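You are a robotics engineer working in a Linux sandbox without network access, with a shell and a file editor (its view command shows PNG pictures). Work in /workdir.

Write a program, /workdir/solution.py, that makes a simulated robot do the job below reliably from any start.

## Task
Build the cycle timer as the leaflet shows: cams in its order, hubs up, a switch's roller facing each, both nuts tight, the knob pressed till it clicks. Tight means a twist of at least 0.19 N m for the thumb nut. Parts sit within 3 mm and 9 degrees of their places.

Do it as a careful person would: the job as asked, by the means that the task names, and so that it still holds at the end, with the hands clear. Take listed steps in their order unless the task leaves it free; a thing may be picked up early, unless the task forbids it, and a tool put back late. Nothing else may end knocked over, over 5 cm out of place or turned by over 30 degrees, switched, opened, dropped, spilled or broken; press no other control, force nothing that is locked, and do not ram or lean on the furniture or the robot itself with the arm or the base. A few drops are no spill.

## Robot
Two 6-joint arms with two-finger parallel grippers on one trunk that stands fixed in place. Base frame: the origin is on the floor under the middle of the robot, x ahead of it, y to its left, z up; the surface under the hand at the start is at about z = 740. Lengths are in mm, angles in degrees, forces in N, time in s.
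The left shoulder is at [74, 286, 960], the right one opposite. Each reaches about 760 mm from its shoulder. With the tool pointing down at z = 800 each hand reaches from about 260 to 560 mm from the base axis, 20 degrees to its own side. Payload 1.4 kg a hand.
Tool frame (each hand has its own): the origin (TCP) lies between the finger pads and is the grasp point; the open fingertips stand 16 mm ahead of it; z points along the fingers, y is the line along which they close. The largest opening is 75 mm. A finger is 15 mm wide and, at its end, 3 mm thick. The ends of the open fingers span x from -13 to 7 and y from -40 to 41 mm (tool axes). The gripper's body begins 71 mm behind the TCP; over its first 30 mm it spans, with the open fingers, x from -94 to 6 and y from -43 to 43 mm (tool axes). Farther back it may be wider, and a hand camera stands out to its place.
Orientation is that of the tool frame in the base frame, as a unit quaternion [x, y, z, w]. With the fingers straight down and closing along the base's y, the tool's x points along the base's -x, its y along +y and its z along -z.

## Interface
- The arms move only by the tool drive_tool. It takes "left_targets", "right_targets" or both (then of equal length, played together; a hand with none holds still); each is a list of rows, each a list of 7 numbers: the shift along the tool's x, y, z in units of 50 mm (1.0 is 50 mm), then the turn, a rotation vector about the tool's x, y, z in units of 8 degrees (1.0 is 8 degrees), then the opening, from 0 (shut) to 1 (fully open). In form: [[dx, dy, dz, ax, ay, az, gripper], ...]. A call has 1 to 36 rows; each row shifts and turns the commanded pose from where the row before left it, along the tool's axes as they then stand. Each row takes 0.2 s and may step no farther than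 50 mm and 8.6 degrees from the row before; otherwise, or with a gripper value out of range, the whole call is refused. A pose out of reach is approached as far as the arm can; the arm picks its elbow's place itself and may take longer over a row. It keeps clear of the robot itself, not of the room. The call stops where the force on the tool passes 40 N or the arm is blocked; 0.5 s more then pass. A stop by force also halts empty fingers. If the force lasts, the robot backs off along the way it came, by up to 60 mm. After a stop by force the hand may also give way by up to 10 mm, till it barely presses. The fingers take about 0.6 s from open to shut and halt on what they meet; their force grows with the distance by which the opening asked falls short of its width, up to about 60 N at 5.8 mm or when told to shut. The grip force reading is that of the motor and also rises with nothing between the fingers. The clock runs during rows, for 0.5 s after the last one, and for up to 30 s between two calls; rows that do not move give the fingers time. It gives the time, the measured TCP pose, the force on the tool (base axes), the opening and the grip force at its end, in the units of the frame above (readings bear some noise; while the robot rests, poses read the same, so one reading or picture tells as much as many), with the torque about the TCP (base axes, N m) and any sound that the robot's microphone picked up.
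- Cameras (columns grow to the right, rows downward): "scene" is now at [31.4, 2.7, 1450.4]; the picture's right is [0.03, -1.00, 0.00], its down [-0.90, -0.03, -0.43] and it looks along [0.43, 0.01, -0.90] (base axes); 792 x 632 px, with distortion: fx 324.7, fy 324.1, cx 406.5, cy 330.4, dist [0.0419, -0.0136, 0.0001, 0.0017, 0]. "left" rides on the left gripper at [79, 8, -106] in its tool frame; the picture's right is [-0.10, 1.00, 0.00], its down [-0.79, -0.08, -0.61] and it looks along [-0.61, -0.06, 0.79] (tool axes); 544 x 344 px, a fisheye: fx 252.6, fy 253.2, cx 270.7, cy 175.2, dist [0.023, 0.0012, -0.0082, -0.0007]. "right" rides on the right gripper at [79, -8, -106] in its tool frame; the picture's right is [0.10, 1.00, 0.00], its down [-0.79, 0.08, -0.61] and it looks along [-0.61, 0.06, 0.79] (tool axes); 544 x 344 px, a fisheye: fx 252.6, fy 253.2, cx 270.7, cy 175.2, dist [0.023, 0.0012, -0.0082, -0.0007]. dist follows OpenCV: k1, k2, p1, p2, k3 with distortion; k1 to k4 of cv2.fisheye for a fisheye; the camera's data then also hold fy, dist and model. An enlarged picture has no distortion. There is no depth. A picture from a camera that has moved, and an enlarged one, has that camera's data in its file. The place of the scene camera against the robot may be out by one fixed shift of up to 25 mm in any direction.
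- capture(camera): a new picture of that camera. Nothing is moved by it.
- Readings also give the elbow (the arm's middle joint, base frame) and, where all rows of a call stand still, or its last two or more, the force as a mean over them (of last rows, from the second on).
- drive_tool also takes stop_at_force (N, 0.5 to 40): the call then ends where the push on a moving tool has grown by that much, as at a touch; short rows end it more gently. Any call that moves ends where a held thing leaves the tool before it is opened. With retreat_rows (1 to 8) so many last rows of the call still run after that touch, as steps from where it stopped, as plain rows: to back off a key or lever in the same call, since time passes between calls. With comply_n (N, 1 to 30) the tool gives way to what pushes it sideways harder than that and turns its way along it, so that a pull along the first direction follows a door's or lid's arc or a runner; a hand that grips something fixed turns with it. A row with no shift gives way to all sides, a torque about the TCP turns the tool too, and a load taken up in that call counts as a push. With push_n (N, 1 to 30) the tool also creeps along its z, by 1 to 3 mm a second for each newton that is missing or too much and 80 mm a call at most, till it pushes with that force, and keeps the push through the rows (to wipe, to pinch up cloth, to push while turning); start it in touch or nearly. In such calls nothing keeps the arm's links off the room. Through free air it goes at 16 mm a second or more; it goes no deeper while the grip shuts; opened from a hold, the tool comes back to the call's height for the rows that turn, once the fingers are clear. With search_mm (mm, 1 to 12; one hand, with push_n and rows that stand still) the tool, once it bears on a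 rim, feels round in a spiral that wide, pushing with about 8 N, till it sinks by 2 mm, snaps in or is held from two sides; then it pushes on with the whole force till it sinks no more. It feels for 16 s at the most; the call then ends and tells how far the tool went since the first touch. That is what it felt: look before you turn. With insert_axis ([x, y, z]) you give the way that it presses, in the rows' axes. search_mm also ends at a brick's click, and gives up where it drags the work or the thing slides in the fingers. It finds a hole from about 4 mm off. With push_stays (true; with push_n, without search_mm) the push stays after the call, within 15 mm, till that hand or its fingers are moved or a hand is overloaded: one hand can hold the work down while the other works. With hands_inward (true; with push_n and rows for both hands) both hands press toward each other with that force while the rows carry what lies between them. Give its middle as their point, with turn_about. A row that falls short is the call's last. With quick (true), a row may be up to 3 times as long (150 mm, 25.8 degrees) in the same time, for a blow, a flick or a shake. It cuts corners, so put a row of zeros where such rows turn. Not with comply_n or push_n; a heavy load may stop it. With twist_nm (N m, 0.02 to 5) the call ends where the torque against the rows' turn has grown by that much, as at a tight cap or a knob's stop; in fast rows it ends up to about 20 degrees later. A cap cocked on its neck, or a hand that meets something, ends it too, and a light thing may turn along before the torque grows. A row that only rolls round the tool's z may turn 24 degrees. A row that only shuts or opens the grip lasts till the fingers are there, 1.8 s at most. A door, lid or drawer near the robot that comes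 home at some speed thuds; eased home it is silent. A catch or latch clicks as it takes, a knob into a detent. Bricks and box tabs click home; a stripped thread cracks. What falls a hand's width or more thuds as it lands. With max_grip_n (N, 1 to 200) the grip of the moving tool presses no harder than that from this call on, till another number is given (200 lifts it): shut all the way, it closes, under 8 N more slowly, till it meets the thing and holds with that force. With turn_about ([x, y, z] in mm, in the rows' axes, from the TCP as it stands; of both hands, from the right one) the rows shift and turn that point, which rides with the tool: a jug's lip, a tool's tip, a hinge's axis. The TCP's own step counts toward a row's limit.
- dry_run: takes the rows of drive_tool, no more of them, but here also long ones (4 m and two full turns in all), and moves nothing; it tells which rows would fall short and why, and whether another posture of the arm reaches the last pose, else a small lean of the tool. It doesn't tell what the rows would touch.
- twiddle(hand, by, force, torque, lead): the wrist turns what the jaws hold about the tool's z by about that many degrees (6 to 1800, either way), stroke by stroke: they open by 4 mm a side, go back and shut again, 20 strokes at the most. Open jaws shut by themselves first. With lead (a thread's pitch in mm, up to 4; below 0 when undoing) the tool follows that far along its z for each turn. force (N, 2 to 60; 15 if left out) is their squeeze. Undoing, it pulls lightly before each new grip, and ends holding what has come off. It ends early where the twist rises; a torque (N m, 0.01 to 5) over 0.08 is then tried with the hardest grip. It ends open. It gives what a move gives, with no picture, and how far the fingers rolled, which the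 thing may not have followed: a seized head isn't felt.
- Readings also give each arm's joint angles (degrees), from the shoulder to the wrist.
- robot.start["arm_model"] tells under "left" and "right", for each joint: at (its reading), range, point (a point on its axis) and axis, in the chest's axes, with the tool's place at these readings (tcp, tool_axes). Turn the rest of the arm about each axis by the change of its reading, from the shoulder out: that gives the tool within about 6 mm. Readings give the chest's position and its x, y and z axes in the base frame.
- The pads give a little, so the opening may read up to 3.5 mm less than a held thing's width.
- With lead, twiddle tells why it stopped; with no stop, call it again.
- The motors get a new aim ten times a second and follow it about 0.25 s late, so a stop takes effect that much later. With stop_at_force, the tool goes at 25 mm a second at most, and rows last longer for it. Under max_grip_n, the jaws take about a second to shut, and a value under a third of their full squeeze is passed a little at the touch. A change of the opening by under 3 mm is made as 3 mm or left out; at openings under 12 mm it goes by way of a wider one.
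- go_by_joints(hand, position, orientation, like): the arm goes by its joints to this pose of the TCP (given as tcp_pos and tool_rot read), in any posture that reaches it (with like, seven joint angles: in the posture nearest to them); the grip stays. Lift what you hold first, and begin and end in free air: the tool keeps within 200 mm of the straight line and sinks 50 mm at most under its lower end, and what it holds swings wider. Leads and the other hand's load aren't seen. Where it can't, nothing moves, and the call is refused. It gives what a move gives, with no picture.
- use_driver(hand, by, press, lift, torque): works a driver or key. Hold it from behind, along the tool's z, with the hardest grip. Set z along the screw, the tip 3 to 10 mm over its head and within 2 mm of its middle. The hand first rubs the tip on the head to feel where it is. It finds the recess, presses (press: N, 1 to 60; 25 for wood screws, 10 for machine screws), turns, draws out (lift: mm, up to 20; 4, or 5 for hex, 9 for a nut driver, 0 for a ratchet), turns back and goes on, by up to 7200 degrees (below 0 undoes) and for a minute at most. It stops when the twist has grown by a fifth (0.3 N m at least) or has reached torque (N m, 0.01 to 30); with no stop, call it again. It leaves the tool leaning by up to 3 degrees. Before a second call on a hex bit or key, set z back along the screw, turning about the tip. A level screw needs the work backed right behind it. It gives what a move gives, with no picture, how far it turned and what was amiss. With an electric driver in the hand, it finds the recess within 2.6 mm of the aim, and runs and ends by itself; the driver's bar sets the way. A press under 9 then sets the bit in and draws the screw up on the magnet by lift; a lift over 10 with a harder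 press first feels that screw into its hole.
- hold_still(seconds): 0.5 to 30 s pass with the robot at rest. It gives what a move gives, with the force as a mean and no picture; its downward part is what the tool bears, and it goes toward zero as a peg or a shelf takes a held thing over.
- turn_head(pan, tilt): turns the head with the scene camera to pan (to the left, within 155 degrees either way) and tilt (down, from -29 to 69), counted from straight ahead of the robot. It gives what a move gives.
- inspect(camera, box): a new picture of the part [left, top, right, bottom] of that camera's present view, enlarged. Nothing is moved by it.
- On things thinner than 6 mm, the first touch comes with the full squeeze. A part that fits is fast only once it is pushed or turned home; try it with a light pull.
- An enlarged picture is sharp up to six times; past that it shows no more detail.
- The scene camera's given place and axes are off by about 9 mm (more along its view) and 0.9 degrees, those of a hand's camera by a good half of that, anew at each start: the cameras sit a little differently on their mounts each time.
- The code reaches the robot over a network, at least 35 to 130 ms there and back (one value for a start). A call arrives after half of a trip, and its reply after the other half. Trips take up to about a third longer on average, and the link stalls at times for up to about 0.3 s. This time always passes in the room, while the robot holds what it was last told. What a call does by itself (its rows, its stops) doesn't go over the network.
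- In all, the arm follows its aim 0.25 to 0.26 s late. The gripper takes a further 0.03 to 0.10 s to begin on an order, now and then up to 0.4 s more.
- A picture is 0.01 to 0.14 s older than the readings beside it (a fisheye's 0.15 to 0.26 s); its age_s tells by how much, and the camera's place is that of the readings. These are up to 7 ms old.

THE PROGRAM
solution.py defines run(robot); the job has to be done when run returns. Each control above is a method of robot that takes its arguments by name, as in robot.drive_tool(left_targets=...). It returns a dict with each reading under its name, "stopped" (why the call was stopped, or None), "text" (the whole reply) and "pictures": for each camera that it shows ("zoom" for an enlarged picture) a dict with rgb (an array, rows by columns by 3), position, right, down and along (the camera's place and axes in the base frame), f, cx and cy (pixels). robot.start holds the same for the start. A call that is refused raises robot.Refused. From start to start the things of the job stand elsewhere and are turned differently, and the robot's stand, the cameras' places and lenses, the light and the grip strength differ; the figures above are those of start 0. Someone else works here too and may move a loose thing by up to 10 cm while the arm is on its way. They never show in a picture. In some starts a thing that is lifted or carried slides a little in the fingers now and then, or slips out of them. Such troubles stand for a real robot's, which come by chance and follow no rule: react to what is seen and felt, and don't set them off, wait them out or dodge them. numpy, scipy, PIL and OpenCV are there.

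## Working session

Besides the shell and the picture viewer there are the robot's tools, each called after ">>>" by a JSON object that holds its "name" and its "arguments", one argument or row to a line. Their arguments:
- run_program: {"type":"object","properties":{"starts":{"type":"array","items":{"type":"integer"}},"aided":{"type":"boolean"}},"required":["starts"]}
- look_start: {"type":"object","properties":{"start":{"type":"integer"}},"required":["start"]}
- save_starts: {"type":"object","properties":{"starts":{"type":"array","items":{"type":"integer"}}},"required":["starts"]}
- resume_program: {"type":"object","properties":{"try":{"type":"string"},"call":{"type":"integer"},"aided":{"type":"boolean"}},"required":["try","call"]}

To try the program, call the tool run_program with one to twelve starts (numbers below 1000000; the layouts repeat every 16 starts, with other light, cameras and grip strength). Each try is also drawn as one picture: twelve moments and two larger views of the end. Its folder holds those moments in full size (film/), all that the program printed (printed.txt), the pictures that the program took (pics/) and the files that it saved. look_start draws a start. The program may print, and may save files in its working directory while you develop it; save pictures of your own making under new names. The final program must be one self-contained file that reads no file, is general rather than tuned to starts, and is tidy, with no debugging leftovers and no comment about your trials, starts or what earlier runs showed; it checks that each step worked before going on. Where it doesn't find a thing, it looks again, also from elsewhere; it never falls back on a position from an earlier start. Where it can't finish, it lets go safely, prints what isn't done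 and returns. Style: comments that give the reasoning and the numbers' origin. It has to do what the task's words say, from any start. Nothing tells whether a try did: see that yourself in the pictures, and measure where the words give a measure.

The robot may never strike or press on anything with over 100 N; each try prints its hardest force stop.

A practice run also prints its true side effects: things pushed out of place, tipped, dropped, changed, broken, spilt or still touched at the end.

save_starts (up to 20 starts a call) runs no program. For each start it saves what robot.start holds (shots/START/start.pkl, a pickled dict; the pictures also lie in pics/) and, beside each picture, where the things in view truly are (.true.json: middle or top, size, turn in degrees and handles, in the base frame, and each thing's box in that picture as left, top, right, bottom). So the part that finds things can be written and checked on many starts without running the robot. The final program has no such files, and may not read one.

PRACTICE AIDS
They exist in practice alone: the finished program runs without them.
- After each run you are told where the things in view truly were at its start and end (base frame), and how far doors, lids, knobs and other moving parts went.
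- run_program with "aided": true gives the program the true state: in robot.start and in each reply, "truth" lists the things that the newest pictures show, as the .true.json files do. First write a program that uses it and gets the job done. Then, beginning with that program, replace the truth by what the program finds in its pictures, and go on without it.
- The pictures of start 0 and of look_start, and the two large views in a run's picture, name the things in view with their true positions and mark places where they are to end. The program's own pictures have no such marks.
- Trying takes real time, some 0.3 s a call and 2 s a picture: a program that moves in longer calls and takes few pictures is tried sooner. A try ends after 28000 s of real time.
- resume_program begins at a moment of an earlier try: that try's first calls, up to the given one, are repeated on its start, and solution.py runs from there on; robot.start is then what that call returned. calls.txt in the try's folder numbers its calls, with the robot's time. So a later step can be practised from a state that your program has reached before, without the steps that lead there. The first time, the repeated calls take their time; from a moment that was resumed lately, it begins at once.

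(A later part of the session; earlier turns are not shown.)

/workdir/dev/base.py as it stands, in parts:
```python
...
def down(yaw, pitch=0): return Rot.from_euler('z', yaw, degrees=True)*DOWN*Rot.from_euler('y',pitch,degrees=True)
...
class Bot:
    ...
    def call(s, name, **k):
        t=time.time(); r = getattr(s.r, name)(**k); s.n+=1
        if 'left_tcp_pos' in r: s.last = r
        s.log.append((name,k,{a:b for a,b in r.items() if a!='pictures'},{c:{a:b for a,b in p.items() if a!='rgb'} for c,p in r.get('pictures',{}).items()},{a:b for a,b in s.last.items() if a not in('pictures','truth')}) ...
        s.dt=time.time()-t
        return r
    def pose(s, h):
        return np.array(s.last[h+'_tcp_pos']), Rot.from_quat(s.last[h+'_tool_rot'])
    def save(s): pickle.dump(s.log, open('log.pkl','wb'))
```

```bash
cd /workdir && cat > dev/kin0.py <<'EOF'
IDX=[0,1,3,4,5,6]
def rodr(ax, a):
    K=np.array([[0,-ax[2],ax[1]],[ax[2],0,-ax[0]],[-ax[1],ax[0],0]])
    return np.eye(3)+np.sin(a)*K+(1-np.cos(a))*K@K
class Kin:
    def __init__(s, start, h):
        m=start['arm_model'][h]
        s.q0=np.array(m['at'])[IDX]; s.lim=np.array(m['range'])[IDX]
        s.pt=np.array(m['point'])[IDX]+[0,0,960.]; s.ax=np.array(m['axis'])[IDX]; s.ax/=np.linalg.norm(s.ax,axis=1)[:,None]
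        s.p0=np.array(m['tcp'])+[0,0,960.]; s.R0=Rot.from_matrix(np.array(m['tool_axes']).T).as_matrix()
    def fk(s,q,jac=False):
        R=np.eye(3); t=np.zeros(3); A=[];P=[]
        for i in range(6):
            A.append(R@s.ax[i]); P.append(R@s.pt[i]+t)
            Ri=rodr(s.ax[i],np.radians(q[i]-s.q0[i]))
            t=t+R@(s.pt[i]-Ri@s.pt[i]); R=R@Ri
        p=R@s.p0+t; Rt=R@s.R0
        if jac:
            A=np.array(A);P=np.array(P)
            return p,Rt,np.vstack([np.cross(A,p-P).T,A.T])
        return p,Rt
    def ik(s,p,R,q):
        q=np.array(q,float)
        for _ in range(50):
            p1,R1,J=s.fk(q,True)
            e=np.r_[p-p1,200*Rot.from_matrix(R@R1.T).as_rotvec()]
            J[3:]*=200
            if np.abs(e).max()<1e-3: break
            d=np.degrees(np.linalg.solve(J.T@J+4*np.eye(6),J.T@e)); d*=min(1,20/np.abs(d).max())
            q+=d
        return q,np.abs(e).max()
EOF
cat > dev/e2.py <<'EOF'
class Arm:
    def __init__(s,b,h):
        s.b=b;s.h=h;s.k=Kin(b.r.start,h); s.p,R=b.pose(h); s.R=R.as_matrix(); s.g=1
    def q(s): return np.array(s.b.last[s.h+'_joint angles'])[IDX]
    def goto(s,p,R):
        s.b.call('go_by_joints',hand=s.h,position=list(map(float,p)),orientation=list(Rot.from_matrix(R).as_quat())); s.p=np.array(p,float); s.R=R
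    def rows(s,p,R,step=45,n=1):
        p=np.array(p,float); rv=Rot.from_matrix(s.R.T@R).as_rotvec()
        n=max(n,int(np.ceil(np.linalg.norm(p-s.p)/step)),int(np.ceil(np.degrees(np.linalg.norm(rv))/8)))
        out=[];Rc=s.R;d=(p-s.p)/n
        for i in range(n):
            out.append([*map(float,Rc.T@d/50),*map(float,np.degrees(rv)/n/8),s.g]); Rc=Rc@Rot.from_rotvec(rv/n).as_matrix()
        s.p=p;s.R=R
        return out
    def drive(s,rows,**k):
        r=s.b.call('drive_tool',**{s.h+'_targets':rows},**k); s.b.cmd.append((s.b.n,s.h,s.p.copy(),s.R.copy())); return r
    def move(s,p,R,step=45,n=1,**k): return s.drive(s.rows(p,R,step,n),**k)
def run(robot):
    b = Bot(robot); b.cmd=[]
    try: go(b)
    finally:
        b.save(); pickle.dump(b.cmd,open('cmd.pkl','wb'))
def go(b):
    T = {t['name']:t for t in b.r.start['truth']}
    b.call('go_by_joints', hand='right', position=[200, -560, 1000], orientation=list(down(-60).as_quat()))
    A=Arm(b,'left'); h='left'
    A.goto([420,170,920],down(0).as_matrix())
    qc,_=A.k.ik(A.p,A.R,A.q())
    def show(tag):
        p,R=b.pose(h); qm,_=A.k.ik(p,R.as_matrix(),A.q()); qc,_=A.k.ik(A.p,A.R,A.q())
        print(tag,'cmd',qc-q0,'meas-cmd',qm-qc,'rd',A.q()-qm,'p',p-A.p,b.last[h+'_force'],b.last['stopped'] or '')
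    q0=qc.copy()
    show('start')
    for j in range(6):
        for d in (2,.25,.25,.25,-.25,-.25,-.25,-.25,-.25,-.25,-.25,-1):
            qc[j]+=d; A.move(*A.k.fk(qc)); show('j%d %5.2f'%(j,d))
    for i in range(3):
        b.call('hold_still',seconds=2); show('hold')
EOF
cat dev/base.py dev/kin0.py dev/e2.py > solution.py
```

```text
(no output)
```

>>> {"name": "run_program", "arguments": {
  "starts": [1,2],
  "aided": true
}}

```text
start 1: the program ran to its end; ended at 69 s after 77 calls; force stops 0; side effects: none; picture: runs/005_start1/film.png
truly, at the start (base frame, mm): timer frame middle [456.0, 196.0, 799.0], turned -179.0 degrees; ratchet wheel middle [299.0, 306.0, 744.0], turned -43.0 degrees; switch spacer middle [302.0, 186.0, 744.0], turned -39.0 degrees; blue cam middle [530.0, 443.0, 745.0], turned -15.0 degrees; micro switch middle [465.0, -183.0, 745.0], turned -3.0 degrees; green cam middle [507.0, 31.0, 745.0], turned -60.0 degrees; micro switch middle [315.0, -242.0, 745.0], turned -28.0 degrees; yellow cam middle [429.0, 405.0, 745.0], turned -96.0 degrees; micro switch middle [322.0, -143.0, 745.0], turned 10.0 degrees; red cam middle [384.0, 308.0, 745.0], turned 65.0 degrees; micro switch middle [381.0, -77.0, 745.0], turned 134.0 degrees; white cam middle [539.0, 322.0, 745.0], turned 51.0 degrees; micro switch middle [401.0, 25.0, 745.0], turned -44.0 degrees; top plate middle [588.0, -55.0, 753.0], turned -82.0 degrees; cycle dial middle [363.0, 473.0, 744.0], turned -91.0 degrees; thumb nut middle [606.0, 77.0, 748.0], turned -70.0 degrees
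truly, at the end (base frame, mm): timer frame middle [456.0, 196.0, 799.0], turned -179.0 degrees; ratchet wheel middle [299.0, 306.0, 744.0], turned -43.0 degrees; switch spacer middle [302.0, 186.0, 744.0], turned -39.0 degrees; blue cam middle [530.0, 443.0, 745.0], turned -15.0 degrees; micro switch middle [465.0, -183.0, 745.0], turned -3.0 degrees; green cam middle [507.0, 31.0, 745.0], turned -60.0 degrees; micro switch middle [315.0, -242.0, 745.0], turned -28.0 degrees; yellow cam middle [429.0, 405.0, 745.0], turned -96.0 degrees; micro switch middle [322.0, -143.0, 745.0], turned 10.0 degrees; red cam middle [384.0, 308.0, 745.0], turned 65.0 degrees; micro switch middle [381.0, -77.0, 745.0], turned 134.0 degrees; white cam middle [539.0, 322.0, 745.0], turned 51.0 degrees; micro switch middle [401.0, 25.0, 745.0], turned -44.0 degrees; top plate middle [588.0, -55.0, 753.0], turned -82.0 degrees; cycle dial middle [363.0, 473.0, 744.0], turned -91.0 degrees; thumb nut middle [606.0, 77.0, 748.0], turned -70.0 degrees
-0.12  0.32 -0.49] rd [ 0.04  0.12 -0.22  0.12 -0.03  0.05] p [-0.13  1.24 -3.6 ] [2.6, -0.6, 0.2] 
j5  0.25 cmd [-0.    0.   -0.    0.   -0.    2.25] meas-cmd [-0.    0.58 -0.04  0.04  0.29 -0.76] rd [ 0.07  0.01 -0.07 -0.03  0.01 -0.02] p [-0.13  1.53 -3.6 ] [1.4, -1.1, 1.3] 
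j5  0.25 cmd [-0.  -0.   0.  -0.  -0.   2.5] meas-cmd [ 0.08  0.66 -0.07  0.1   0.25 -0.35] rd [ 0.08  0.04 -0.03 -0.    0.05  0.12] p [-0.54  0.62 -3.9 ] [-0.2, 0.2, -1.0] 
j5  0.25 cmd [-0.   -0.    0.   -0.   -0.    2.75] meas-cmd [ 0.08  0.66 -0.09  0.12  0.25 -0.6 ] rd [ 0.08  0.04 -0.01 -0.02  0.05  0.12] p [-0.55  0.81 -3.8 ] [-0.4, 0.2, -0.4] 
j5 -0.25 cmd [-0.  -0.   0.  -0.  -0.   2.5] meas-cmd [ 0.08  0.66 -0.09  0.12  0.25 -0.35] rd [ 0.08  0.04 -0.01 -0.02  0.05  0.12] p [-0.54  0.62 -3.8 ] [-0.4, -0.3, -0.5] 
j5 -0.25 cmd [-0.   -0.    0.   -0.   -0.    2.25] meas-cmd [ 0.07  0.63 -0.04  0.11  0.25 -0.11] rd [-0.01 -0.03 -0.07 -0.    0.05  0.13] p [-0.63  0.53 -3.8 ] [-0.3, 0.4, 0.2] 
j5 -0.25 cmd [-0. -0.  0. -0.  0.  2.] meas-cmd [ 0.07  0.65 -0.1   0.14  0.25  0.13] rd [-0.01 -0.05 -0.01 -0.04  0.05  0.04] p [-0.53  0.34 -3.7 ] [1.0, 0.3, -0.1] 
j5 -0.25 cmd [-0.   -0.    0.   -0.    0.    1.75] meas-cmd [ 0.01  0.56 -0.04  0.07  0.29  0.21] rd [ 0.06  0.04 -0.06  0.03  0.01 -0.09] p [-0.22  0.74 -3.4 ] [1.4, -0.5, -0.9] 
j5 -0.25 cmd [ 0.  -0.   0.  -0.   0.   1.5] meas-cmd [ 0.05  0.56 -0.02  0.04  0.29  0.38] rd [ 0.02  0.04 -0.08  0.06  0.01 -0.01] p [-0.32  0.35 -3.5 ] [1.1, -0.3, -0.1] 
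j5 -0.25 cmd [ 0.   -0.    0.   -0.    0.    1.25] meas-cmd [ 0.04  0.56 -0.02  0.04  0.29  0.4 ] rd [ 0.02  0.04 -0.09  0.06  0.01  0.02] p [-0.31  0.36 -3.5 ] [0.5, -0.8, 0.9] 
j5 -0.25 cmd [ 0. -0.  0. -0.  0.  1.] meas-cmd [ 0.04  0.58 -0.06  0.06  0.29  0.41] rd [ 0.03  0.02 -0.05 -0.05  0.01  0.06] p [-0.21  0.37 -3.5 ] [1.4, -0.7, 0.4] 
j5 -1.00 cmd [-0. -0.  0. -0.  0. -0.] meas-cmd [ 0.04  0.56  0.03 -0.01  0.3   0.16] rd [ 0.02  0.14 -0.13  0.11  0.1   0.01] p [-0.3  0.6 -3.7] [0.8, -0.5, -0.7] 
hold cmd [-0. -0.  0. -0.  0. -0.] meas-cmd [ 0.05  0.56 -0.01  0.02  0.29  0.17] rd [ 0.01  0.03 -0.1   0.08  0.1   0.  ] p [-0.3  0.5 -3.6] [0.5, 0.1, 0.5] 
hold cmd [-0. -0.  0. -0.  0. -0.] meas-cmd [ 0.05  0.56 -0.01  0.02  0.29  0.17] rd [ 0.01  0.03 -0.1   0.08  0.1   0.  ] p [-0.3  0.5 -3.6] [-0.2, -0.1, -0.2] 
hold cmd [-0. -0.  0. -0.  0. -0.] meas-cmd [ 0.05  0.56 -0.01  0.02  0.29  0.17] rd [ 0.01  0.03 -0.1   0.08  0.1   0.  ] p [-0.3  0.5 -3.6] [0.6, -0.2, 1.7]

start 2: the program ran to its end; ended at 72 s after 77 calls; force stops 0; side effects: none; picture: runs/005_start2/film.png
truly, at the start (base frame, mm): timer frame middle [514.0, 145.0, 799.0], turned 96.0 degrees; ratchet wheel middle [332.0, 66.0, 744.0], turned 143.0 degrees; switch spacer middle [387.0, 215.0, 744.0], turned -54.0 degrees; blue cam middle [641.0, 323.0, 745.0], turned -126.0 degrees; micro switch middle [465.0, -19.0, 745.0], turned 66.0 degrees; green cam middle [619.0, 75.0, 745.0], turned 31.0 degrees; micro switch middle [285.0, -12.0, 745.0], turned -116.0 degrees; yellow cam middle [611.0, 447.0, 745.0], turned -142.0 degrees; micro switch middle [362.0, -151.0, 745.0], turned -82.0 degrees; red cam middle [685.0, 154.0, 745.0], turned -71.0 degrees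; micro switch middle [390.0, -282.0, 745.0], turned -17.0 degrees; white cam middle [585.0, 281.0, 745.0], turned -118.0 degrees; micro switch middle [492.0, -232.0, 745.0], turned 100.0 degrees; top plate middle [561.0, -101.0, 753.0], turned -117.0 degrees; cycle dial middle [763.0, 210.0, 744.0], turned 24.0 degrees; thumb nut middle [408.0, 25.0, 748.0], turned 77.0 degrees
truly, at the end (base frame, mm): timer frame middle [514.0, 145.0, 799.0], turned 96.0 degrees; ratchet wheel middle [332.0, 66.0, 744.0], turned 143.0 degrees; switch spacer middle [387.0, 215.0, 744.0], turned -54.0 degrees; micro switch middle [465.0, -19.0, 745.0], turned 66.0 degrees; green cam middle [619.0, 75.0, 745.0], turned 31.0 degrees; micro switch middle [285.0, -12.0, 745.0], turned -116.0 degrees; yellow cam middle [611.0, 447.0, 745.0], turned -142.0 degrees; micro switch middle [362.0, -151.0, 745.0], turned -82.0 degrees; red cam middle [685.0, 154.0, 745.0], turned -71.0 degrees; micro switch middle [390.0, -282.0, 745.0], turned -17.0 degrees; white cam middle [585.0, 281.0, 745.0], turned -118.0 degrees; micro switch middle [492.0, -232.0, 745.0], turned 100.0 degrees; top plate middle [561.0, -101.0, 753.0], turned -117.0 degrees; cycle dial middle [763.0, 210.0, 744.0], turned 24.0 degrees; thumb nut middle [408.0, 25.0, 748.0], turned 77.0 degrees; thumb nut middle [433.0, 306.0, 748.0], turned 156.0 degrees
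.12  0.18 -0.64] rd [-0.02  0.04 -0.1   0.11  0.02  0.01] p [-0.23  1.24 -4.  ] [1.4, 0.2, 0.5] 
j5  0.25 cmd [-0.   -0.    0.   -0.   -0.    2.25] meas-cmd [-0.03  0.62 -0.01  0.08  0.25 -0.33] rd [-0.01 -0.04  0.03  0.01 -0.05 -0.05] p [-0.44  1.33 -3.9 ] [-0.6, -0.1, -0.5] 
j5  0.25 cmd [-0.  -0.   0.  -0.  -0.   2.5] meas-cmd [ 0.03  0.65 -0.04  0.08  0.25 -0.52] rd [-0.06 -0.07  0.06  0.02 -0.05 -0.1 ] p [-0.44  1.12 -4.  ] [-1.1, -0.5, -1.1] 
j5  0.25 cmd [-0.   -0.    0.   -0.   -0.    2.75] meas-cmd [-0.09  0.7  -0.06  0.13  0.1  -0.43] rd [ 0.05 -0.01  0.08 -0.04  0.1   0.05] p [-0.45  1.41 -4.1 ] [-3.3, 1.3, -1.1] 
j5 -0.25 cmd [-0.  -0.   0.  -0.  -0.   2.5] meas-cmd [-0.05  0.58 -0.02  0.09  0.14 -0.26] rd [ 0.02 -0.    0.04  0.    0.06  0.03] p [-0.44  1.12 -3.6 ] [0.1, -0.9, -0.8] 
j5 -0.25 cmd [-0.   -0.    0.   -0.   -0.    2.25] meas-cmd [-0.01  0.59  0.    0.07  0.14  0.03] rd [ 0.07 -0.    0.02  0.03  0.06 -0.01] p [-0.54  0.63 -3.7 ] [-0.3, 0.4, -0.1] 
j5 -0.25 cmd [-0. -0.  0. -0. -0.  2.] meas-cmd [-0.03  0.62 -0.08  0.11  0.14 -0.08] rd [-0.   -0.04  0.1  -0.12  0.06  0.06] p [-0.33  0.84 -3.6 ] [1.1, -0.2, 0.1] 
j5 -0.25 cmd [-0.   -0.    0.   -0.    0.    1.75] meas-cmd [-0.08  0.59 -0.03  0.09  0.14  0.11] rd [ 0.05 -0.01  0.05  0.    0.06  0.11] p [-0.32  1.04 -3.6 ] [0.4, -0.5, 0.1] 
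j5 -0.25 cmd [-0.  -0.   0.  -0.   0.   1.5] meas-cmd [-0.07  0.6  -0.02  0.07  0.14  0.14] rd [ 0.04 -0.02  0.04  0.02  0.06  0.03] p [-0.32  0.95 -3.7 ] [-0.4, -0.5, -1.2] 
j5 -0.25 cmd [ 0.   -0.    0.   -0.    0.    1.25] meas-cmd [-0.07  0.6  -0.02  0.07  0.14  0.39] rd [ 0.04 -0.02  0.04  0.02  0.06  0.03] p [-0.31  0.76 -3.7 ] [-0.6, 0.3, -0.6] 
j5 -0.25 cmd [ 0. -0.  0. -0.  0.  1.] meas-cmd [-0.07  0.58  0.02  0.06  0.14  0.3 ] rd [0.04 0.   0.   0.03 0.06 0.07] p [-0.41  0.87 -3.7 ] [0.2, 0.0, 0.0] 
j5 -1.00 cmd [ 0. -0.  0. -0.  0.  0.] meas-cmd [ 0.01  0.53  0.19 -0.06  0.15  0.35] rd [ 0.06  0.05 -0.17  0.16  0.05 -0.08] p [-0.8  0.4 -4.1] [-0.3, -0.3, -0.3] 
hold cmd [ 0. -0.  0. -0.  0.  0.] meas-cmd [ 0.    0.55  0.13 -0.03  0.15  0.35] rd [-0.04  0.03 -0.11  0.12  0.05 -0.07] p [-0.7  0.4 -4. ] [-0.4, -0.5, -0.2] 
hold cmd [ 0. -0.  0. -0.  0.  0.] meas-cmd [ 0.    0.55  0.13 -0.03  0.15  0.35] rd [-0.04  0.03 -0.11  0.12  0.05 -0.07] p [-0.7  0.4 -4. ] [-0.2, -0.1, -0.7] 
hold cmd [ 0. -0.  0. -0.  0.  0.] meas-cmd [ 0.    0.55  0.13 -0.03  0.15  0.35] rd [-0.04  0.03 -0.11  0.12  0.05 -0.07] p [-0.7  0.4 -4. ] [-0.9, -0.7, -0.9]
```

```bash
cd /workdir; ls runs; cat runs/005_start1/printed.txt
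```

```text
002_start1
003_start1
004_start1
005_start1
005_start2
start cmd [0. 0. 0. 0. 0. 0.] meas-cmd [ 0.35 -0.81  0.96 -0.08  0.58  0.23] rd [ 0.02  0.11 -0.17  0.08  0.02  0.04] p [-3.5  0.3  1.4] [-3.4, 0.2, -1.1] 
j0  2.00 cmd [ 2. -0.  0. -0.  0.  0.] meas-cmd [-0.25 -0.57  0.33  0.14  0.4   0.15] rd [ 0.01 -0.03 -0.03 -0.03 -0.    0.02] p [-0.54  3.08  2.4 ] [-5.7, 2.9, -1.9] 
j0  0.25 cmd [ 2.25 -0.    0.   -0.    0.    0.  ] meas-cmd [-0.29 -0.59  0.29  0.08  0.44  0.12] rd [-0.09 -0.01  0.    0.02 -0.14  0.05] p [-0.02  3.33  2.6 ] [-4.0, 2.2, -0.9] 
j0  0.25 cmd [ 2.5 -0.   0.  -0.   0.   0. ] meas-cmd [-0.3  -0.67  0.4   0.06  0.44  0.14] rd [-0.04  0.07 -0.11  0.05 -0.04 -0.07] p [-0.29  3.48  2.7 ] [-5.9, 3.5, -0.7] 
j0  0.25 cmd [ 2.75 -0.    0.   -0.    0.    0.  ] meas-cmd [-0.26 -0.58  0.32  0.05  0.44  0.09] rd [-0.03 -0.03 -0.02  0.06 -0.14 -0.02] p [-0.05  3.12  2.4 ] [-5.1, 1.7, -1.0] 
j0 -0.25 cmd [ 2.5 -0.   0.  -0.   0.   0. ] meas-cmd [-0.08 -0.55  0.23  0.11  0.44  0.13] rd [-0.05 -0.06  0.07 -0.01 -0.14 -0.06] p [-0.39  1.98  2.6 ] [-2.9, 1.0, -0.7] 
j0 -0.25 cmd [ 2.25 -0.    0.   -0.   -0.    0.  ] meas-cmd [ 0.1  -0.41  0.    0.19  0.44  0.17] rd [ 0.01  0.   -0.01  0.01 -0.14 -0.1 ] p [-0.32  0.63  2.6 ] [-2.8, 1.3, -1.0] 
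j0 -0.25 cmd [ 2. -0.  0. -0. -0.  0.] meas-cmd [ 0.18 -0.48  0.12  0.03  0.47  0.12] rd [-0.02  0.08 -0.13  0.07 -0.08 -0.05] p [-0.34  0.18  2.5 ] [-3.7, 0.7, -0.7] 
j0 -0.25 cmd [ 1.75 -0.    0.   -0.   -0.    0.  ] meas-cmd [ 0.44 -0.45  0.07  0.05  0.47  0.13] rd [-0.03  0.04 -0.08  0.05 -0.08  0.04] p [-0.86 -1.47  2.5 ] [-3.1, -0.1, -0.9] 
j0 -0.25 cmd [ 1.5 -0.   0.  -0.  -0.   0. ] meas-cmd [ 0.46 -0.43  0.04  0.14  0.33  0.13] rd [-0.    0.03 -0.05  0.06  0.07  0.04] p [-1.27 -1.92  2.6 ] [-4.1, 0.8, -1.7] 
j0 -0.25 cmd [ 1.25 -0.    0.   -0.   -0.    0.  ] meas-cmd [ 0.5  -0.48  0.08  0.04  0.36  0.15] rd [ 0.01  0.08 -0.09  0.06  0.03  0.02] p [-1.08 -2.18  2.7 ] [-0.1, -0.7, -0.5] 
j0 -0.25 cmd [ 1. -0.  0. -0. -0.  0.] meas-cmd [ 0.45 -0.38 -0.04  0.2   0.44  0.19] rd [ 0.01 -0.02  0.03 -0.1  -0.04 -0.12] p [-1.08 -1.64  2.6 ] [-3.7, 0.3, -0.5] 
j0 -1.00 cmd [-0. -0.  0. -0. -0.  0.] meas-cmd [ 0.34 -0.33 -0.08  0.18  0.43 -0.  ] rd [ 0.02 -0.07  0.07 -0.08 -0.04 -0.03] p [-0.6 -0.9  2.4] [-2.7, 1.1, 0.1] 
j1  2.00 cmd [-0.  2.  0. -0. -0.  0.] meas-cmd [ 0.39 -0.71 -0.04 -0.09  0.23  0.04] rd [-0.02  0.01  0.04 -0.01  0.07  0.12] p [ 0.44 -2.2   4.53] [0.2, -0.1, 1.2] 
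j1  0.25 cmd [-0.    2.25  0.   -0.   -0.    0.  ] meas-cmd [ 0.31 -0.76  0.07 -0.14  0.26  0.08] rd [ 0.05  0.01 -0.07  0.14  0.03 -0.01] p [ 0.46 -1.57  4.4 ] [-0.3, -0.3, 0.5] 
j1  0.25 cmd [-0.   2.5  0.  -0.  -0.   0. ] meas-cmd [ 0.33 -0.78  0.07 -0.13  0.3  -0.  ] rd [ 0.03  0.08 -0.08  0.03 -0.01 -0.03] p [ 0.39 -1.54  4.47] [-1.6, -0.3, 0.0] 
j1  0.25 cmd [-0.    2.75  0.   -0.   -0.    0.  ] meas-cmd [ 0.32 -1.   -0.    0.02  0.27  0.1 ] rd [ 0.04  0.04 -0.   -0.02  0.03 -0.03] p [ 0.32 -1.62  6.24] [0.0, 0.1, 0.0] 
j1 -0.25 cmd [-0.   2.5  0.  -0.  -0.   0. ] meas-cmd [ 0.25 -0.39  0.03  0.03  0.38  0.14] rd [ 0.02  0.08 -0.13  0.07 -0.08 -0.07] p [-0.11 -0.64  2.27] [-3.8, 0.2, -1.1] 
j1 -0.25 cmd [-0.    2.25  0.   -0.   -0.    0.  ] meas-cmd [ 0.23 -0.14 -0.33  0.36  0.27  0.12] rd [ 0.03 -0.01 -0.07  0.04  0.03 -0.06] p [-0.14 -0.87  2.3 ] [-4.5, 1.5, -1.3] 
j1 -0.25 cmd [ 0.  2. -0.  0.  0.  0.] meas-cmd [ 0.18  0.02 -0.19 -0.17  0.31 -0.16] rd [-0.01  0.08 -0.12  0.17 -0.01  0.13] p [ 1.34 -0.6   0.33] [0.0, -1.1, 0.1] 
j1 -0.25 cmd [ 0.    1.75  0.   -0.    0.    0.  ] meas-cmd [ 0.17  0.31 -0.28 -0.01  0.27 -0.17] rd [-0.01  0.04 -0.03  0.01  0.02  0.14] p [ 0.82 -0.53 -1.05] [1.3, -0.2, 0.6] 
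j1 -0.25 cmd [-0.   1.5  0.  -0.   0.   0. ] meas-cmd [ 0.14  0.53 -0.26 -0.    0.27 -0.09] rd [ 0.03  0.06 -0.05  0.01  0.03  0.06] p [ 0.62 -0.26 -2.53] [0.5, -0.8, 0.8] 
j1 -0.25 cmd [-0.    1.25  0.   -0.   -0.    0.  ] meas-cmd [ 0.19  0.71 -0.09 -0.17  0.42 -0.15] rd [-0.03  0.04 -0.12  0.07 -0.02  0.12] p [ 0.41 -0.09 -4.4 ] [3.8, -1.6, -0.7] 
j1 -0.25 cmd [-0.  1.  0. -0. -0.  0.] meas-cmd [ 0.22  1.1  -0.29  0.11  0.34  0.  ] rd [-0.06 -0.1   0.09 -0.11 -0.05 -0.03] p [-0.28 -0.43 -5.88] [1.2, -0.5, 0.4] 
j1 -1.00 cmd [-0. -0.  0. -0. -0.  0.] meas-cmd [ 0.18  0.67  0.09 -0.3   0.33 -0.05] rd [-0.02  0.12 -0.2   0.1  -0.03  0.02] p [ 0.2 -0.3 -4.9] [4.8, -2.5, 0.7] 
j2  2.00 cmd [ 0. -0.  2. -0.  0.  0.] meas-cmd [ 0.18  0.73 -0.54 -0.05  0.27  0.19] rd [-0.02 -0.03  0.03 -0.05 -0.07 -0.02] p [ 1.81 -1.17 -2.73] [6.4, -2.4, 0.5] 
j2  0.25 cmd [-0.   -0.    2.25 -0.    0.    0.  ] meas-cmd [ 0.18  0.77 -0.33  0.02  0.2   0.07] rd [-0.02 -0.08  0.07 -0.12 -0.01  0.1 ] p [ 0.5  -0.82 -3.65] [1.7, -1.1, 1.0] 
j2  0.25 cmd [-0.  -0.   2.5 -0.   0.   0. ] meas-cmd [ 0.2   0.65 -0.22 -0.07  0.27  0.21] rd [-0.04  0.04  0.01 -0.03 -0.08 -0.04] p [ 0.5  -0.88 -3.38] [2.9, -0.8, 1.3] 
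j2  0.25 cmd [-0.   -0.    2.75 -0.    0.    0.  ] meas-cmd [ 0.17  0.61  0.09 -0.12  0.24  0.17] rd [-0.    0.08 -0.15  0.02 -0.05 -0.  ] p [-0.6  -0.33 -4.22] [1.6, -0.6, -0.4] 
j2 -0.25 cmd [-0.  -0.   2.5 -0.   0.   0. ] meas-cmd [0.18 0.71 0.16 0.07 0.21 0.07] rd [-0.02 -0.02  0.03 -0.07  0.09  0.1 ] p [-1.8  -0.08 -4.88] [-1.7, 1.2, 0.2] 
j2 -0.25 cmd [-0.   -0.    2.25 -0.    0.    0.  ] meas-cmd [ 0.25  0.67  0.33 -0.24  0.35  0.14] rd [-0.08  0.03  0.01  0.05 -0.15 -0.07] p [-1.3  -0.32 -5.55] [1.0, -0.1, -0.9] 
j2 -0.25 cmd [-0. -0.  2. -0.  0.  0.] meas-cmd [ 0.18  0.72  0.2  -0.06  0.28  0.07] rd [-0.01 -0.02 -0.    0.06 -0.08 -0.  ] p [-1.39  0.03 -5.23] [-1.1, 1.5, -0.9] 
j2 -0.25 cmd [-0.   -0.    1.75 -0.    0.    0.  ] meas-cmd [ 0.23  0.7   0.43 -0.13  0.31  0.12] rd [ 0.03 -0.01  0.02  0.03 -0.01  0.05] p [-2.18 -0.02 -6.01] [1.6, -0.6, -0.2] 
j2 -0.25 cmd [-0.  -0.   1.5 -0.   0.   0. ] meas-cmd [ 0.15  0.69  0.67 -0.14  0.2   0.04] rd [ 0.01  0.    0.03  0.04 -0.01  0.03] p [-3.06  0.53 -6.79] [-1.6, -0.6, -1.2] 
j2 -0.25 cmd [-0.   -0.    1.25 -0.    0.    0.  ] meas-cmd [ 0.19  0.65  0.71 -0.11  0.27  0.08] rd [-0.02  0.05 -0.07  0.01 -0.08 -0.01] p [-3.35  0.58 -6.68] [-1.5, -0.3, -0.5] 
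j2 -0.25 cmd [-0. -0.  1. -0.  0.  0.] meas-cmd [ 0.13  0.58  0.66 -0.14  0.16  0.02] rd [ 0.03  0.12 -0.17  0.14  0.03  0.05] p [-2.92  0.52 -6.07] [-1.3, -0.1, -1.4] 
j2 -1.00 cmd [-0. -0.  0. -0.  0. -0.] meas-cmd [ 0.18  0.54  0.22 -0.07  0.26  0.06] rd [-0.01  0.06 -0.12  0.07  0.04  0.01] p [-1.2 -0.1 -4.3] [3.4, -0.5, 0.2] 
j3  2.00 cmd [-0. -0.  0.  2. -0.  0.] meas-cmd [ 0.2   0.65  0.06 -0.36  0.2   0.09] rd [-0.03  0.04  0.03 -0.04 -0.   -0.02] p [ 0.46 -0.96 -4.61] [-3.3, 1.1, -1.3] 
j3  0.25 cmd [-0.   -0.    0.    2.25 -0.    0.  ] meas-cmd [ 0.17  0.55  0.15 -0.74  0.13  0.06] rd [-0.01  0.05 -0.06 -0.    0.07  0.01] p [ 1.65 -1.38 -4.63] [3.4, -1.3, 0.0] 
j3  0.25 cmd [-0.  -0.   0.   2.5  0.   0. ] meas-cmd [ 0.29  0.64  0.03 -0.09  0.2   0.07] rd [-0.03 -0.04  0.07 -0.01 -0.01  0.  ] p [-0.66 -1.2  -4.15] [3.1, -0.5, -0.4] 
j3  0.25 cmd [-0.   -0.    0.    2.75 -0.    0.  ] meas-cmd [ 0.21  0.59  0.12 -0.39  0.2   0.1 ] rd [-0.05  0.   -0.03  0.04 -0.01 -0.03] p [ 0.33 -1.02 -4.48] [0.3, -0.5, -0.7] 
j3 -0.25 cmd [-0.  -0.   0.   2.5  0.   0. ] meas-cmd [ 0.21  0.62  0.1  -0.15  0.21  0.1 ] rd [-0.05  0.08 -0.01  0.05 -0.01 -0.03] p [-0.56 -0.7  -4.35] [-0.8, -0.2, -1.1] 
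j3 -0.25 cmd [ 0.   -0.    0.    2.25  0.    0.  ] meas-cmd [ 0.17  0.58 -0.3   0.04  0.13  0.06] rd [-0.01  0.02 -0.01  0.01 -0.03  0.01] p [ 0.45 -0.98 -2.53] [2.6, -1.7, 0.2] 
j3 -0.25 cmd [ 0. -0.  0.  2.  0.  0.] meas-cmd [ 0.19  0.61 -0.29  0.29  0.24  0.08] rd [-0.03 -0.01 -0.01  0.01 -0.04 -0.01] p [-0.54 -0.46 -2.51] [1.6, -1.3, -0.1] 
j3 -0.25 cmd [ 0.   -0.    0.    1.75  0.   -0.  ] meas-cmd [ 0.18  0.75 -0.55  0.76  0.2   0.07] rd [-0.02 -0.06  0.05 -0.11 -0.01 -0.01] p [-1.43 -0.24 -2.09] [-2.4, 1.2, -1.6] 
j3 -0.25 cmd [ 0.   0.  -0.   1.5  0.  -0. ] meas-cmd [ 0.22  0.55 -0.35  0.54  0.23  0.11] rd [-0.05  0.05 -0.06  0.06 -0.04 -0.04] p [-1.32 -0.42 -1.78] [0.9, -1.4, -0.3] 
j3 -0.25 cmd [ 0.    0.   -0.    1.25  0.   -0.  ] meas-cmd [ 0.21  0.64 -0.45  0.91  0.2   0.1 ] rd [-0.04  0.05 -0.05  0.04 -0.   -0.03] p [-2.42 -0.1  -1.67] [-0.4, 0.4, -0.6] 
j3 -0.25 cmd [ 0. -0.  0.  1.  0.  0.] meas-cmd [ 0.16  0.64 -0.44  0.39  0.09  0.05] rd [-0.   -0.05  0.03  0.01  0.01  0.02] p [-0.41 -0.78 -2.17] [3.3, -0.8, 0.7] 
j3 -1.00 cmd [-0. -0.  0. -0.  0.  0.] meas-cmd [ 0.08  0.64 -0.32  0.44  0.12 -0.03] rd [-0.02 -0.05  0.11 -0.14 -0.12  0.  ] p [-0.9  0.1 -2.6] [3.1, -0.9, 0.1] 
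j4  2.00 cmd [ 0. -0.  0. -0.  2.  0.] meas-cmd [-0.01  0.67 -0.09  0.2  -0.69 -0.12] rd [ 0.08 -0.07 -0.02 -0.   -0.02  0.09] p [-1.48 -1.43 -3.63] [0.5, 0.5, -0.6] 
j4  0.25 cmd [ 0.   -0.    0.   -0.    2.25  0.  ] meas-cmd [ 0.    0.67 -0.18  0.32 -0.47 -0.1 ] rd [ 0.06 -0.08  0.07 -0.12  0.01  0.07] p [-1.4  -0.93 -3.3 ] [-0.4, -0.8, -0.7] 
j4  0.25 cmd [ 0.  -0.   0.  -0.   2.5  0. ] meas-cmd [-0.    0.72 -0.24  0.33 -0.72 -0.11] rd [-0.03 -0.13  0.13 -0.13  0.01 -0.02] p [-1.43 -1.62 -3.37] [0.4, -0.6, -0.2] 
j4  0.25 cmd [ 0.   -0.    0.   -0.    2.75  0.  ] meas-cmd [ 0.01  0.64 -0.1   0.2  -0.46 -0.09] rd [ 0.05 -0.04 -0.    0.    0.01  0.06] p [-1.25 -1.01 -3.45] [0.1, -0.3, -1.3] 
j4 -0.25 cmd [ 0.  -0.   0.  -0.   2.5  0. ] meas-cmd [ 0.04  0.65 -0.13  0.21 -0.21 -0.06] rd [ 0.03 -0.06  0.02 -0.01  0.01  0.03] p [-1.03 -0.52 -3.47] [0.6, -0.3, 0.2] 
j4 -0.25 cmd [ 0.   -0.    0.   -0.    2.25  0.  ] meas-cmd [ 0.02  0.73 -0.24  0.32 -0.1  -0.08] rd [ 0.04 -0.13  0.13 -0.12  0.05  0.05] p [-0.9  -0.13 -3.5 ] [0.5, -0.6, -0.5] 
j4 -0.25 cmd [-0. -0.  0. -0.  2. -0.] meas-cmd [ 0.    0.69 -0.17  0.29  0.15 -0.1 ] rd [ 0.06 -0.09  0.07  0.01  0.05  0.07] p [-0.78  0.77 -3.53] [0.2, -0.8, -0.2] 
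j4 -0.25 cmd [-0.   -0.    0.   -0.    1.75 -0.  ] meas-cmd [ 0.    0.53  0.04  0.03  0.1  -0.1 ] rd [-0.04  0.07 -0.14  0.07  0.04 -0.03] p [-0.56  0.56 -3.47] [2.2, -0.3, 0.0] 
j4 -0.25 cmd [-0.  -0.   0.  -0.   1.5 -0. ] meas-cmd [ 0.03  0.55  0.05 -0.    0.35 -0.08] rd [ 0.04  0.05 -0.16  0.1   0.04  0.05] p [-0.33  1.05 -3.7 ] [1.6, -0.6, 0.0] 
j4 -0.25 cmd [-0.   -0.    0.   -0.    1.25 -0.  ] meas-cmd [ 0.16  0.58  0.05 -0.03  0.6  -0.06] rd [-0.    0.02 -0.05  0.13  0.04  0.03] p [-0.31  0.84 -3.95] [3.6, -0.4, -0.4] 
j4 -0.25 cmd [-0. -0.  0. -0.  1. -0.] meas-cmd [ 0.04  0.66 -0.09  0.25  0.42 -0.07] rd [ 0.03 -0.06 -0.02 -0.05  0.07  0.04] p [-0.79  1.34 -3.69] [-0.6, -0.2, -0.7] 
j4 -1.00 cmd [-0. -0.  0. -0. -0. -0.] meas-cmd [ 0.15  0.56  0.06  0.07  0.62 -0.07] rd [ 0.01  0.04 -0.16  0.13 -0.03  0.04] p [-0.7  1.1 -3.8] [0.2, 0.3, 0.1] 
j5  2.00 cmd [-0. -0.  0. -0. -0.  2.] meas-cmd [ 0.02  0.47  0.12 -0.12  0.32 -0.49] rd [ 0.04  0.12 -0.22  0.12 -0.03  0.05] p [-0.13  1.24 -3.6 ] [2.6, -0.6, 0.2] 
j5  0.25 cmd [-0.    0.   -0.    0.   -0.    2.25] meas-cmd [-0.    0.58 -0.04  0.04  0.29 -0.76] rd [ 0.07  0.01 -0.07 -0.03  0.01 -0.02] p [-0.13  1.53 -3.6 ] [1.4, -1.1, 1.3] 
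j5  0.25 cmd [-0.  -0.   0.  -0.  -0.   2.5] meas-cmd [ 0.08  0.66 -0.07  0.1   0.25 -0.35] rd [ 0.08  0.04 -0.03 -0.    0.05  0.12] p [-0.54  0.62 -3.9 ] [-0.2, 0.2, -1.0] 
j5  0.25 cmd [-0.   -0.    0.   -0.   -0.    2.75] meas-cmd [ 0.08  0.66 -0.09  0.12  0.25 -0.6 ] rd [ 0.08  0.04 -0.01 -0.02  0.05  0.12] p [-0.55  0.81 -3.8 ] [-0.4, 0.2, -0.4] 
j5 -0.25 cmd [-0.  -0.   0.  -0.  -0.   2.5] meas-cmd [ 0.08  0.66 -0.09  0.12  0.25 -0.35] rd [ 0.08  0.04 -0.01 -0.02  0.05  0.12] p [-0.54  0.62 -3.8 ] [-0.4, -0.3, -0.5] 
j5 -0.25 cmd [-0.   -0.    0.   -0.   -0.    2.25] meas-cmd [ 0.07  0.63 -0.04  0.11  0.25 -0.11] rd [-0.01 -0.03 -0.07 -0.    0.05  0.13] p [-0.63  0.53 -3.8 ] [-0.3, 0.4, 0.2] 
j5 -0.25 cmd [-0. -0.  0. -0.  0.  2.] meas-cmd [ 0.07  0.65 -0.1   0.14  0.25  0.13] rd [-0.01 -0.05 -0.01 -0.04  0.05  0.04] p [-0.53  0.34 -3.7 ] [1.0, 0.3, -0.1] 
j5 -0.25 cmd [-0.   -0.    0.   -0.    0.    1.75] meas-cmd [ 0.01  0.56 -0.04  0.07  0.29  0.21] rd [ 0.06  0.04 -0.06  0.03  0.01 -0.09] p [-0.22  0.74 -3.4 ] [1.4, -0.5, -0.9] 
j5 -0.25 cmd [ 0.  -0.   0.  -0.   0.   1.5] meas-cmd [ 0.05  0.56 -0.02  0.04  0.29  0.38] rd [ 0.02  0.04 -0.08  0.06  0.01 -0.01] p [-0.32  0.35 -3.5 ] [1.1, -0.3, -0.1] 
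j5 -0.25 cmd [ 0.   -0.    0.   -0.    0.    1.25] meas-cmd [ 0.04  0.56 -0.02  0.04  0.29  0.4 ] rd [ 0.02  0.04 -0.09  0.06  0.01  0.02] p [-0.31  0.36 -3.5 ] [0.5, -0.8, 0.9] 
j5 -0.25 cmd [ 0. -0.  0. -0.  0.  1.] meas-cmd [ 0.04  0.58 -0.06  0.06  0.29  0.41] rd [ 0.03  0.02 -0.05 -0.05  0.01  0.06] p [-0.21  0.37 -3.5 ] [1.4, -0.7, 0.4] 
j5 -1.00 cmd [-0. -0.  0. -0.  0. -0.] meas-cmd [ 0.04  0.56  0.03 -0.01  0.3   0.16] rd [ 0.02  0.14 -0.13  0.11  0.1   0.01] p [-0.3  0.6 -3.7] [0.8, -0.5, -0.7] 
hold cmd [-0. -0.  0. -0.  0. -0.] meas-cmd [ 0.05  0.56 -0.01  0.02  0.29  0.17] rd [ 0.01  0.03 -0.1   0.08  0.1   0.  ] p [-0.3  0.5 -3.6] [0.5, 0.1, 0.5] 
hold cmd [-0. -0.  0. -0.  0. -0.] meas-cmd [ 0.05  0.56 -0.01  0.02  0.29  0.17] rd [ 0.01  0.03 -0.1   0.08  0.1   0.  ] p [-0.3  0.5 -3.6] [-0.2, -0.1, -0.2] 
hold cmd [-0. -0.  0. -0.  0. -0.] meas-cmd [ 0.05  0.56 -0.01  0.02  0.29  0.17] rd [ 0.01  0.03 -0.1   0.08  0.1   0.  ] p [-0.3  0.5 -3.6] [0.6, -0.2, 1.7] 
```

```bash
cd /workdir && python3 - <<'EOF'
import pickle,numpy as np
np.set_printoptions(precision=2,suppress=True)
for s in (0,1,5):
  d=pickle.load(open(f'shots/{s}/start.pkl','rb'))
  for h in ('left','right'):
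    m=d['arm_model'][h]; P=np.array(m['point'])[[0,1,3,4,5,6]]; A=np.array(m['axis'])[[0,1,3,4,5,6]]; q=np.array(m['at'])[[0,1,3,4,5,6]]
    n=A[1]; up=np.array([0,0,1.]); r=np.cross(n,up)
    W=P[4]+A[4]*((P[5]-P[4])@A[4]); T=np.array(m['tool_axes'])
    pl=lambda v:np.array([v@r,v@up,v@n])
    a=[pl(P[1]-P[0]),pl(P[2]-P[1]),pl(P[3]-P[2]),pl(W-P[3])]
    ang=[np.degrees(np.arctan2(v[0],v[1])) for v in a]
    print(h,'L',np.array([a[0][0]]+[np.hypot(*v[:2]) for v in a[1:]]),'lat',np.array([v[2] for v in a]),'tool',T@(np.array(m['tcp'])-W),
      'az',np.degrees(np.arctan2(r[1],r[0])).round(2),'q',q,'ang-off',np.array([ang[1]-q[1],ang[2]-q[1]-q[2],(ang[3]%360)-q[1]-q[2]-q[3]]), 'z.n',np.degrees(np.arcsin(T[2]@n)).round(2),'x.n',np.degrees(np.arctan2(T[0]@n,-T[0]@r)).round(2))
EOF
```

```text
left L [ 20.01 264.   252.16  73.91] lat [-0.03  0.02 -0.04  0.09] tool [ 44.01  -0.07 166.3 ] az -45.94 q [45.94 20.36 82.35 76.7  90.34 45.68] ang-off [  0.   -13.76  -0.  ] z.n 0.34 x.n -45.68
right L [ 20.05 264.01 252.29  74.01] lat [ 0.06 -0.04 -0.02  0.02] tool [ 44.    -0.08 166.36] az 11.91 q [11.91  7.44 98.94 73.47 89.51 11.97] ang-off [ -0.01 -13.77   0.03] z.n 0.49 x.n 11.97
left L [ 20.04 264.03 252.23  74.07] lat [-0.   -0.02  0.   -0.01] tool [ 43.99  -0.   166.31] az -27.33 q [27.33  9.27 96.79 73.7  90.46 27.28] ang-off [ -0.02 -13.77  -0.05] z.n 0.46 x.n -27.28
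right L [ 20.03 263.97 252.24  74.  ] lat [ 0.02  0.02 -0.04 -0.01] tool [ 44.03   0.04 166.25] az 39.66 q [39.66  8.15 86.42 85.43 89.69 39.38] ang-off [  0.   -13.76   0.01] z.n 0.31 x.n 39.38
left L [ 20.04 264.03 252.26  73.95] lat [-0.05  0.06 -0.1   0.06] tool [ 44.    -0.   166.38] az -25.28 q [25.28  6.77 87.74 85.7  89.74 25.34] ang-off [ -0.02 -13.75  -0.  ] z.n -0.26 x.n -25.34
right L [ 20.05 264.01 252.17  73.93] lat [ 0.05 -0.01 -0.03  0.01] tool [ 44.    -0.06 166.37] az 30.78 q [30.78 14.85 90.19 74.63 90.23 30.51] ang-off [ -0.01 -13.74  -0.06] z.n -0.23 x.n 30.51
```

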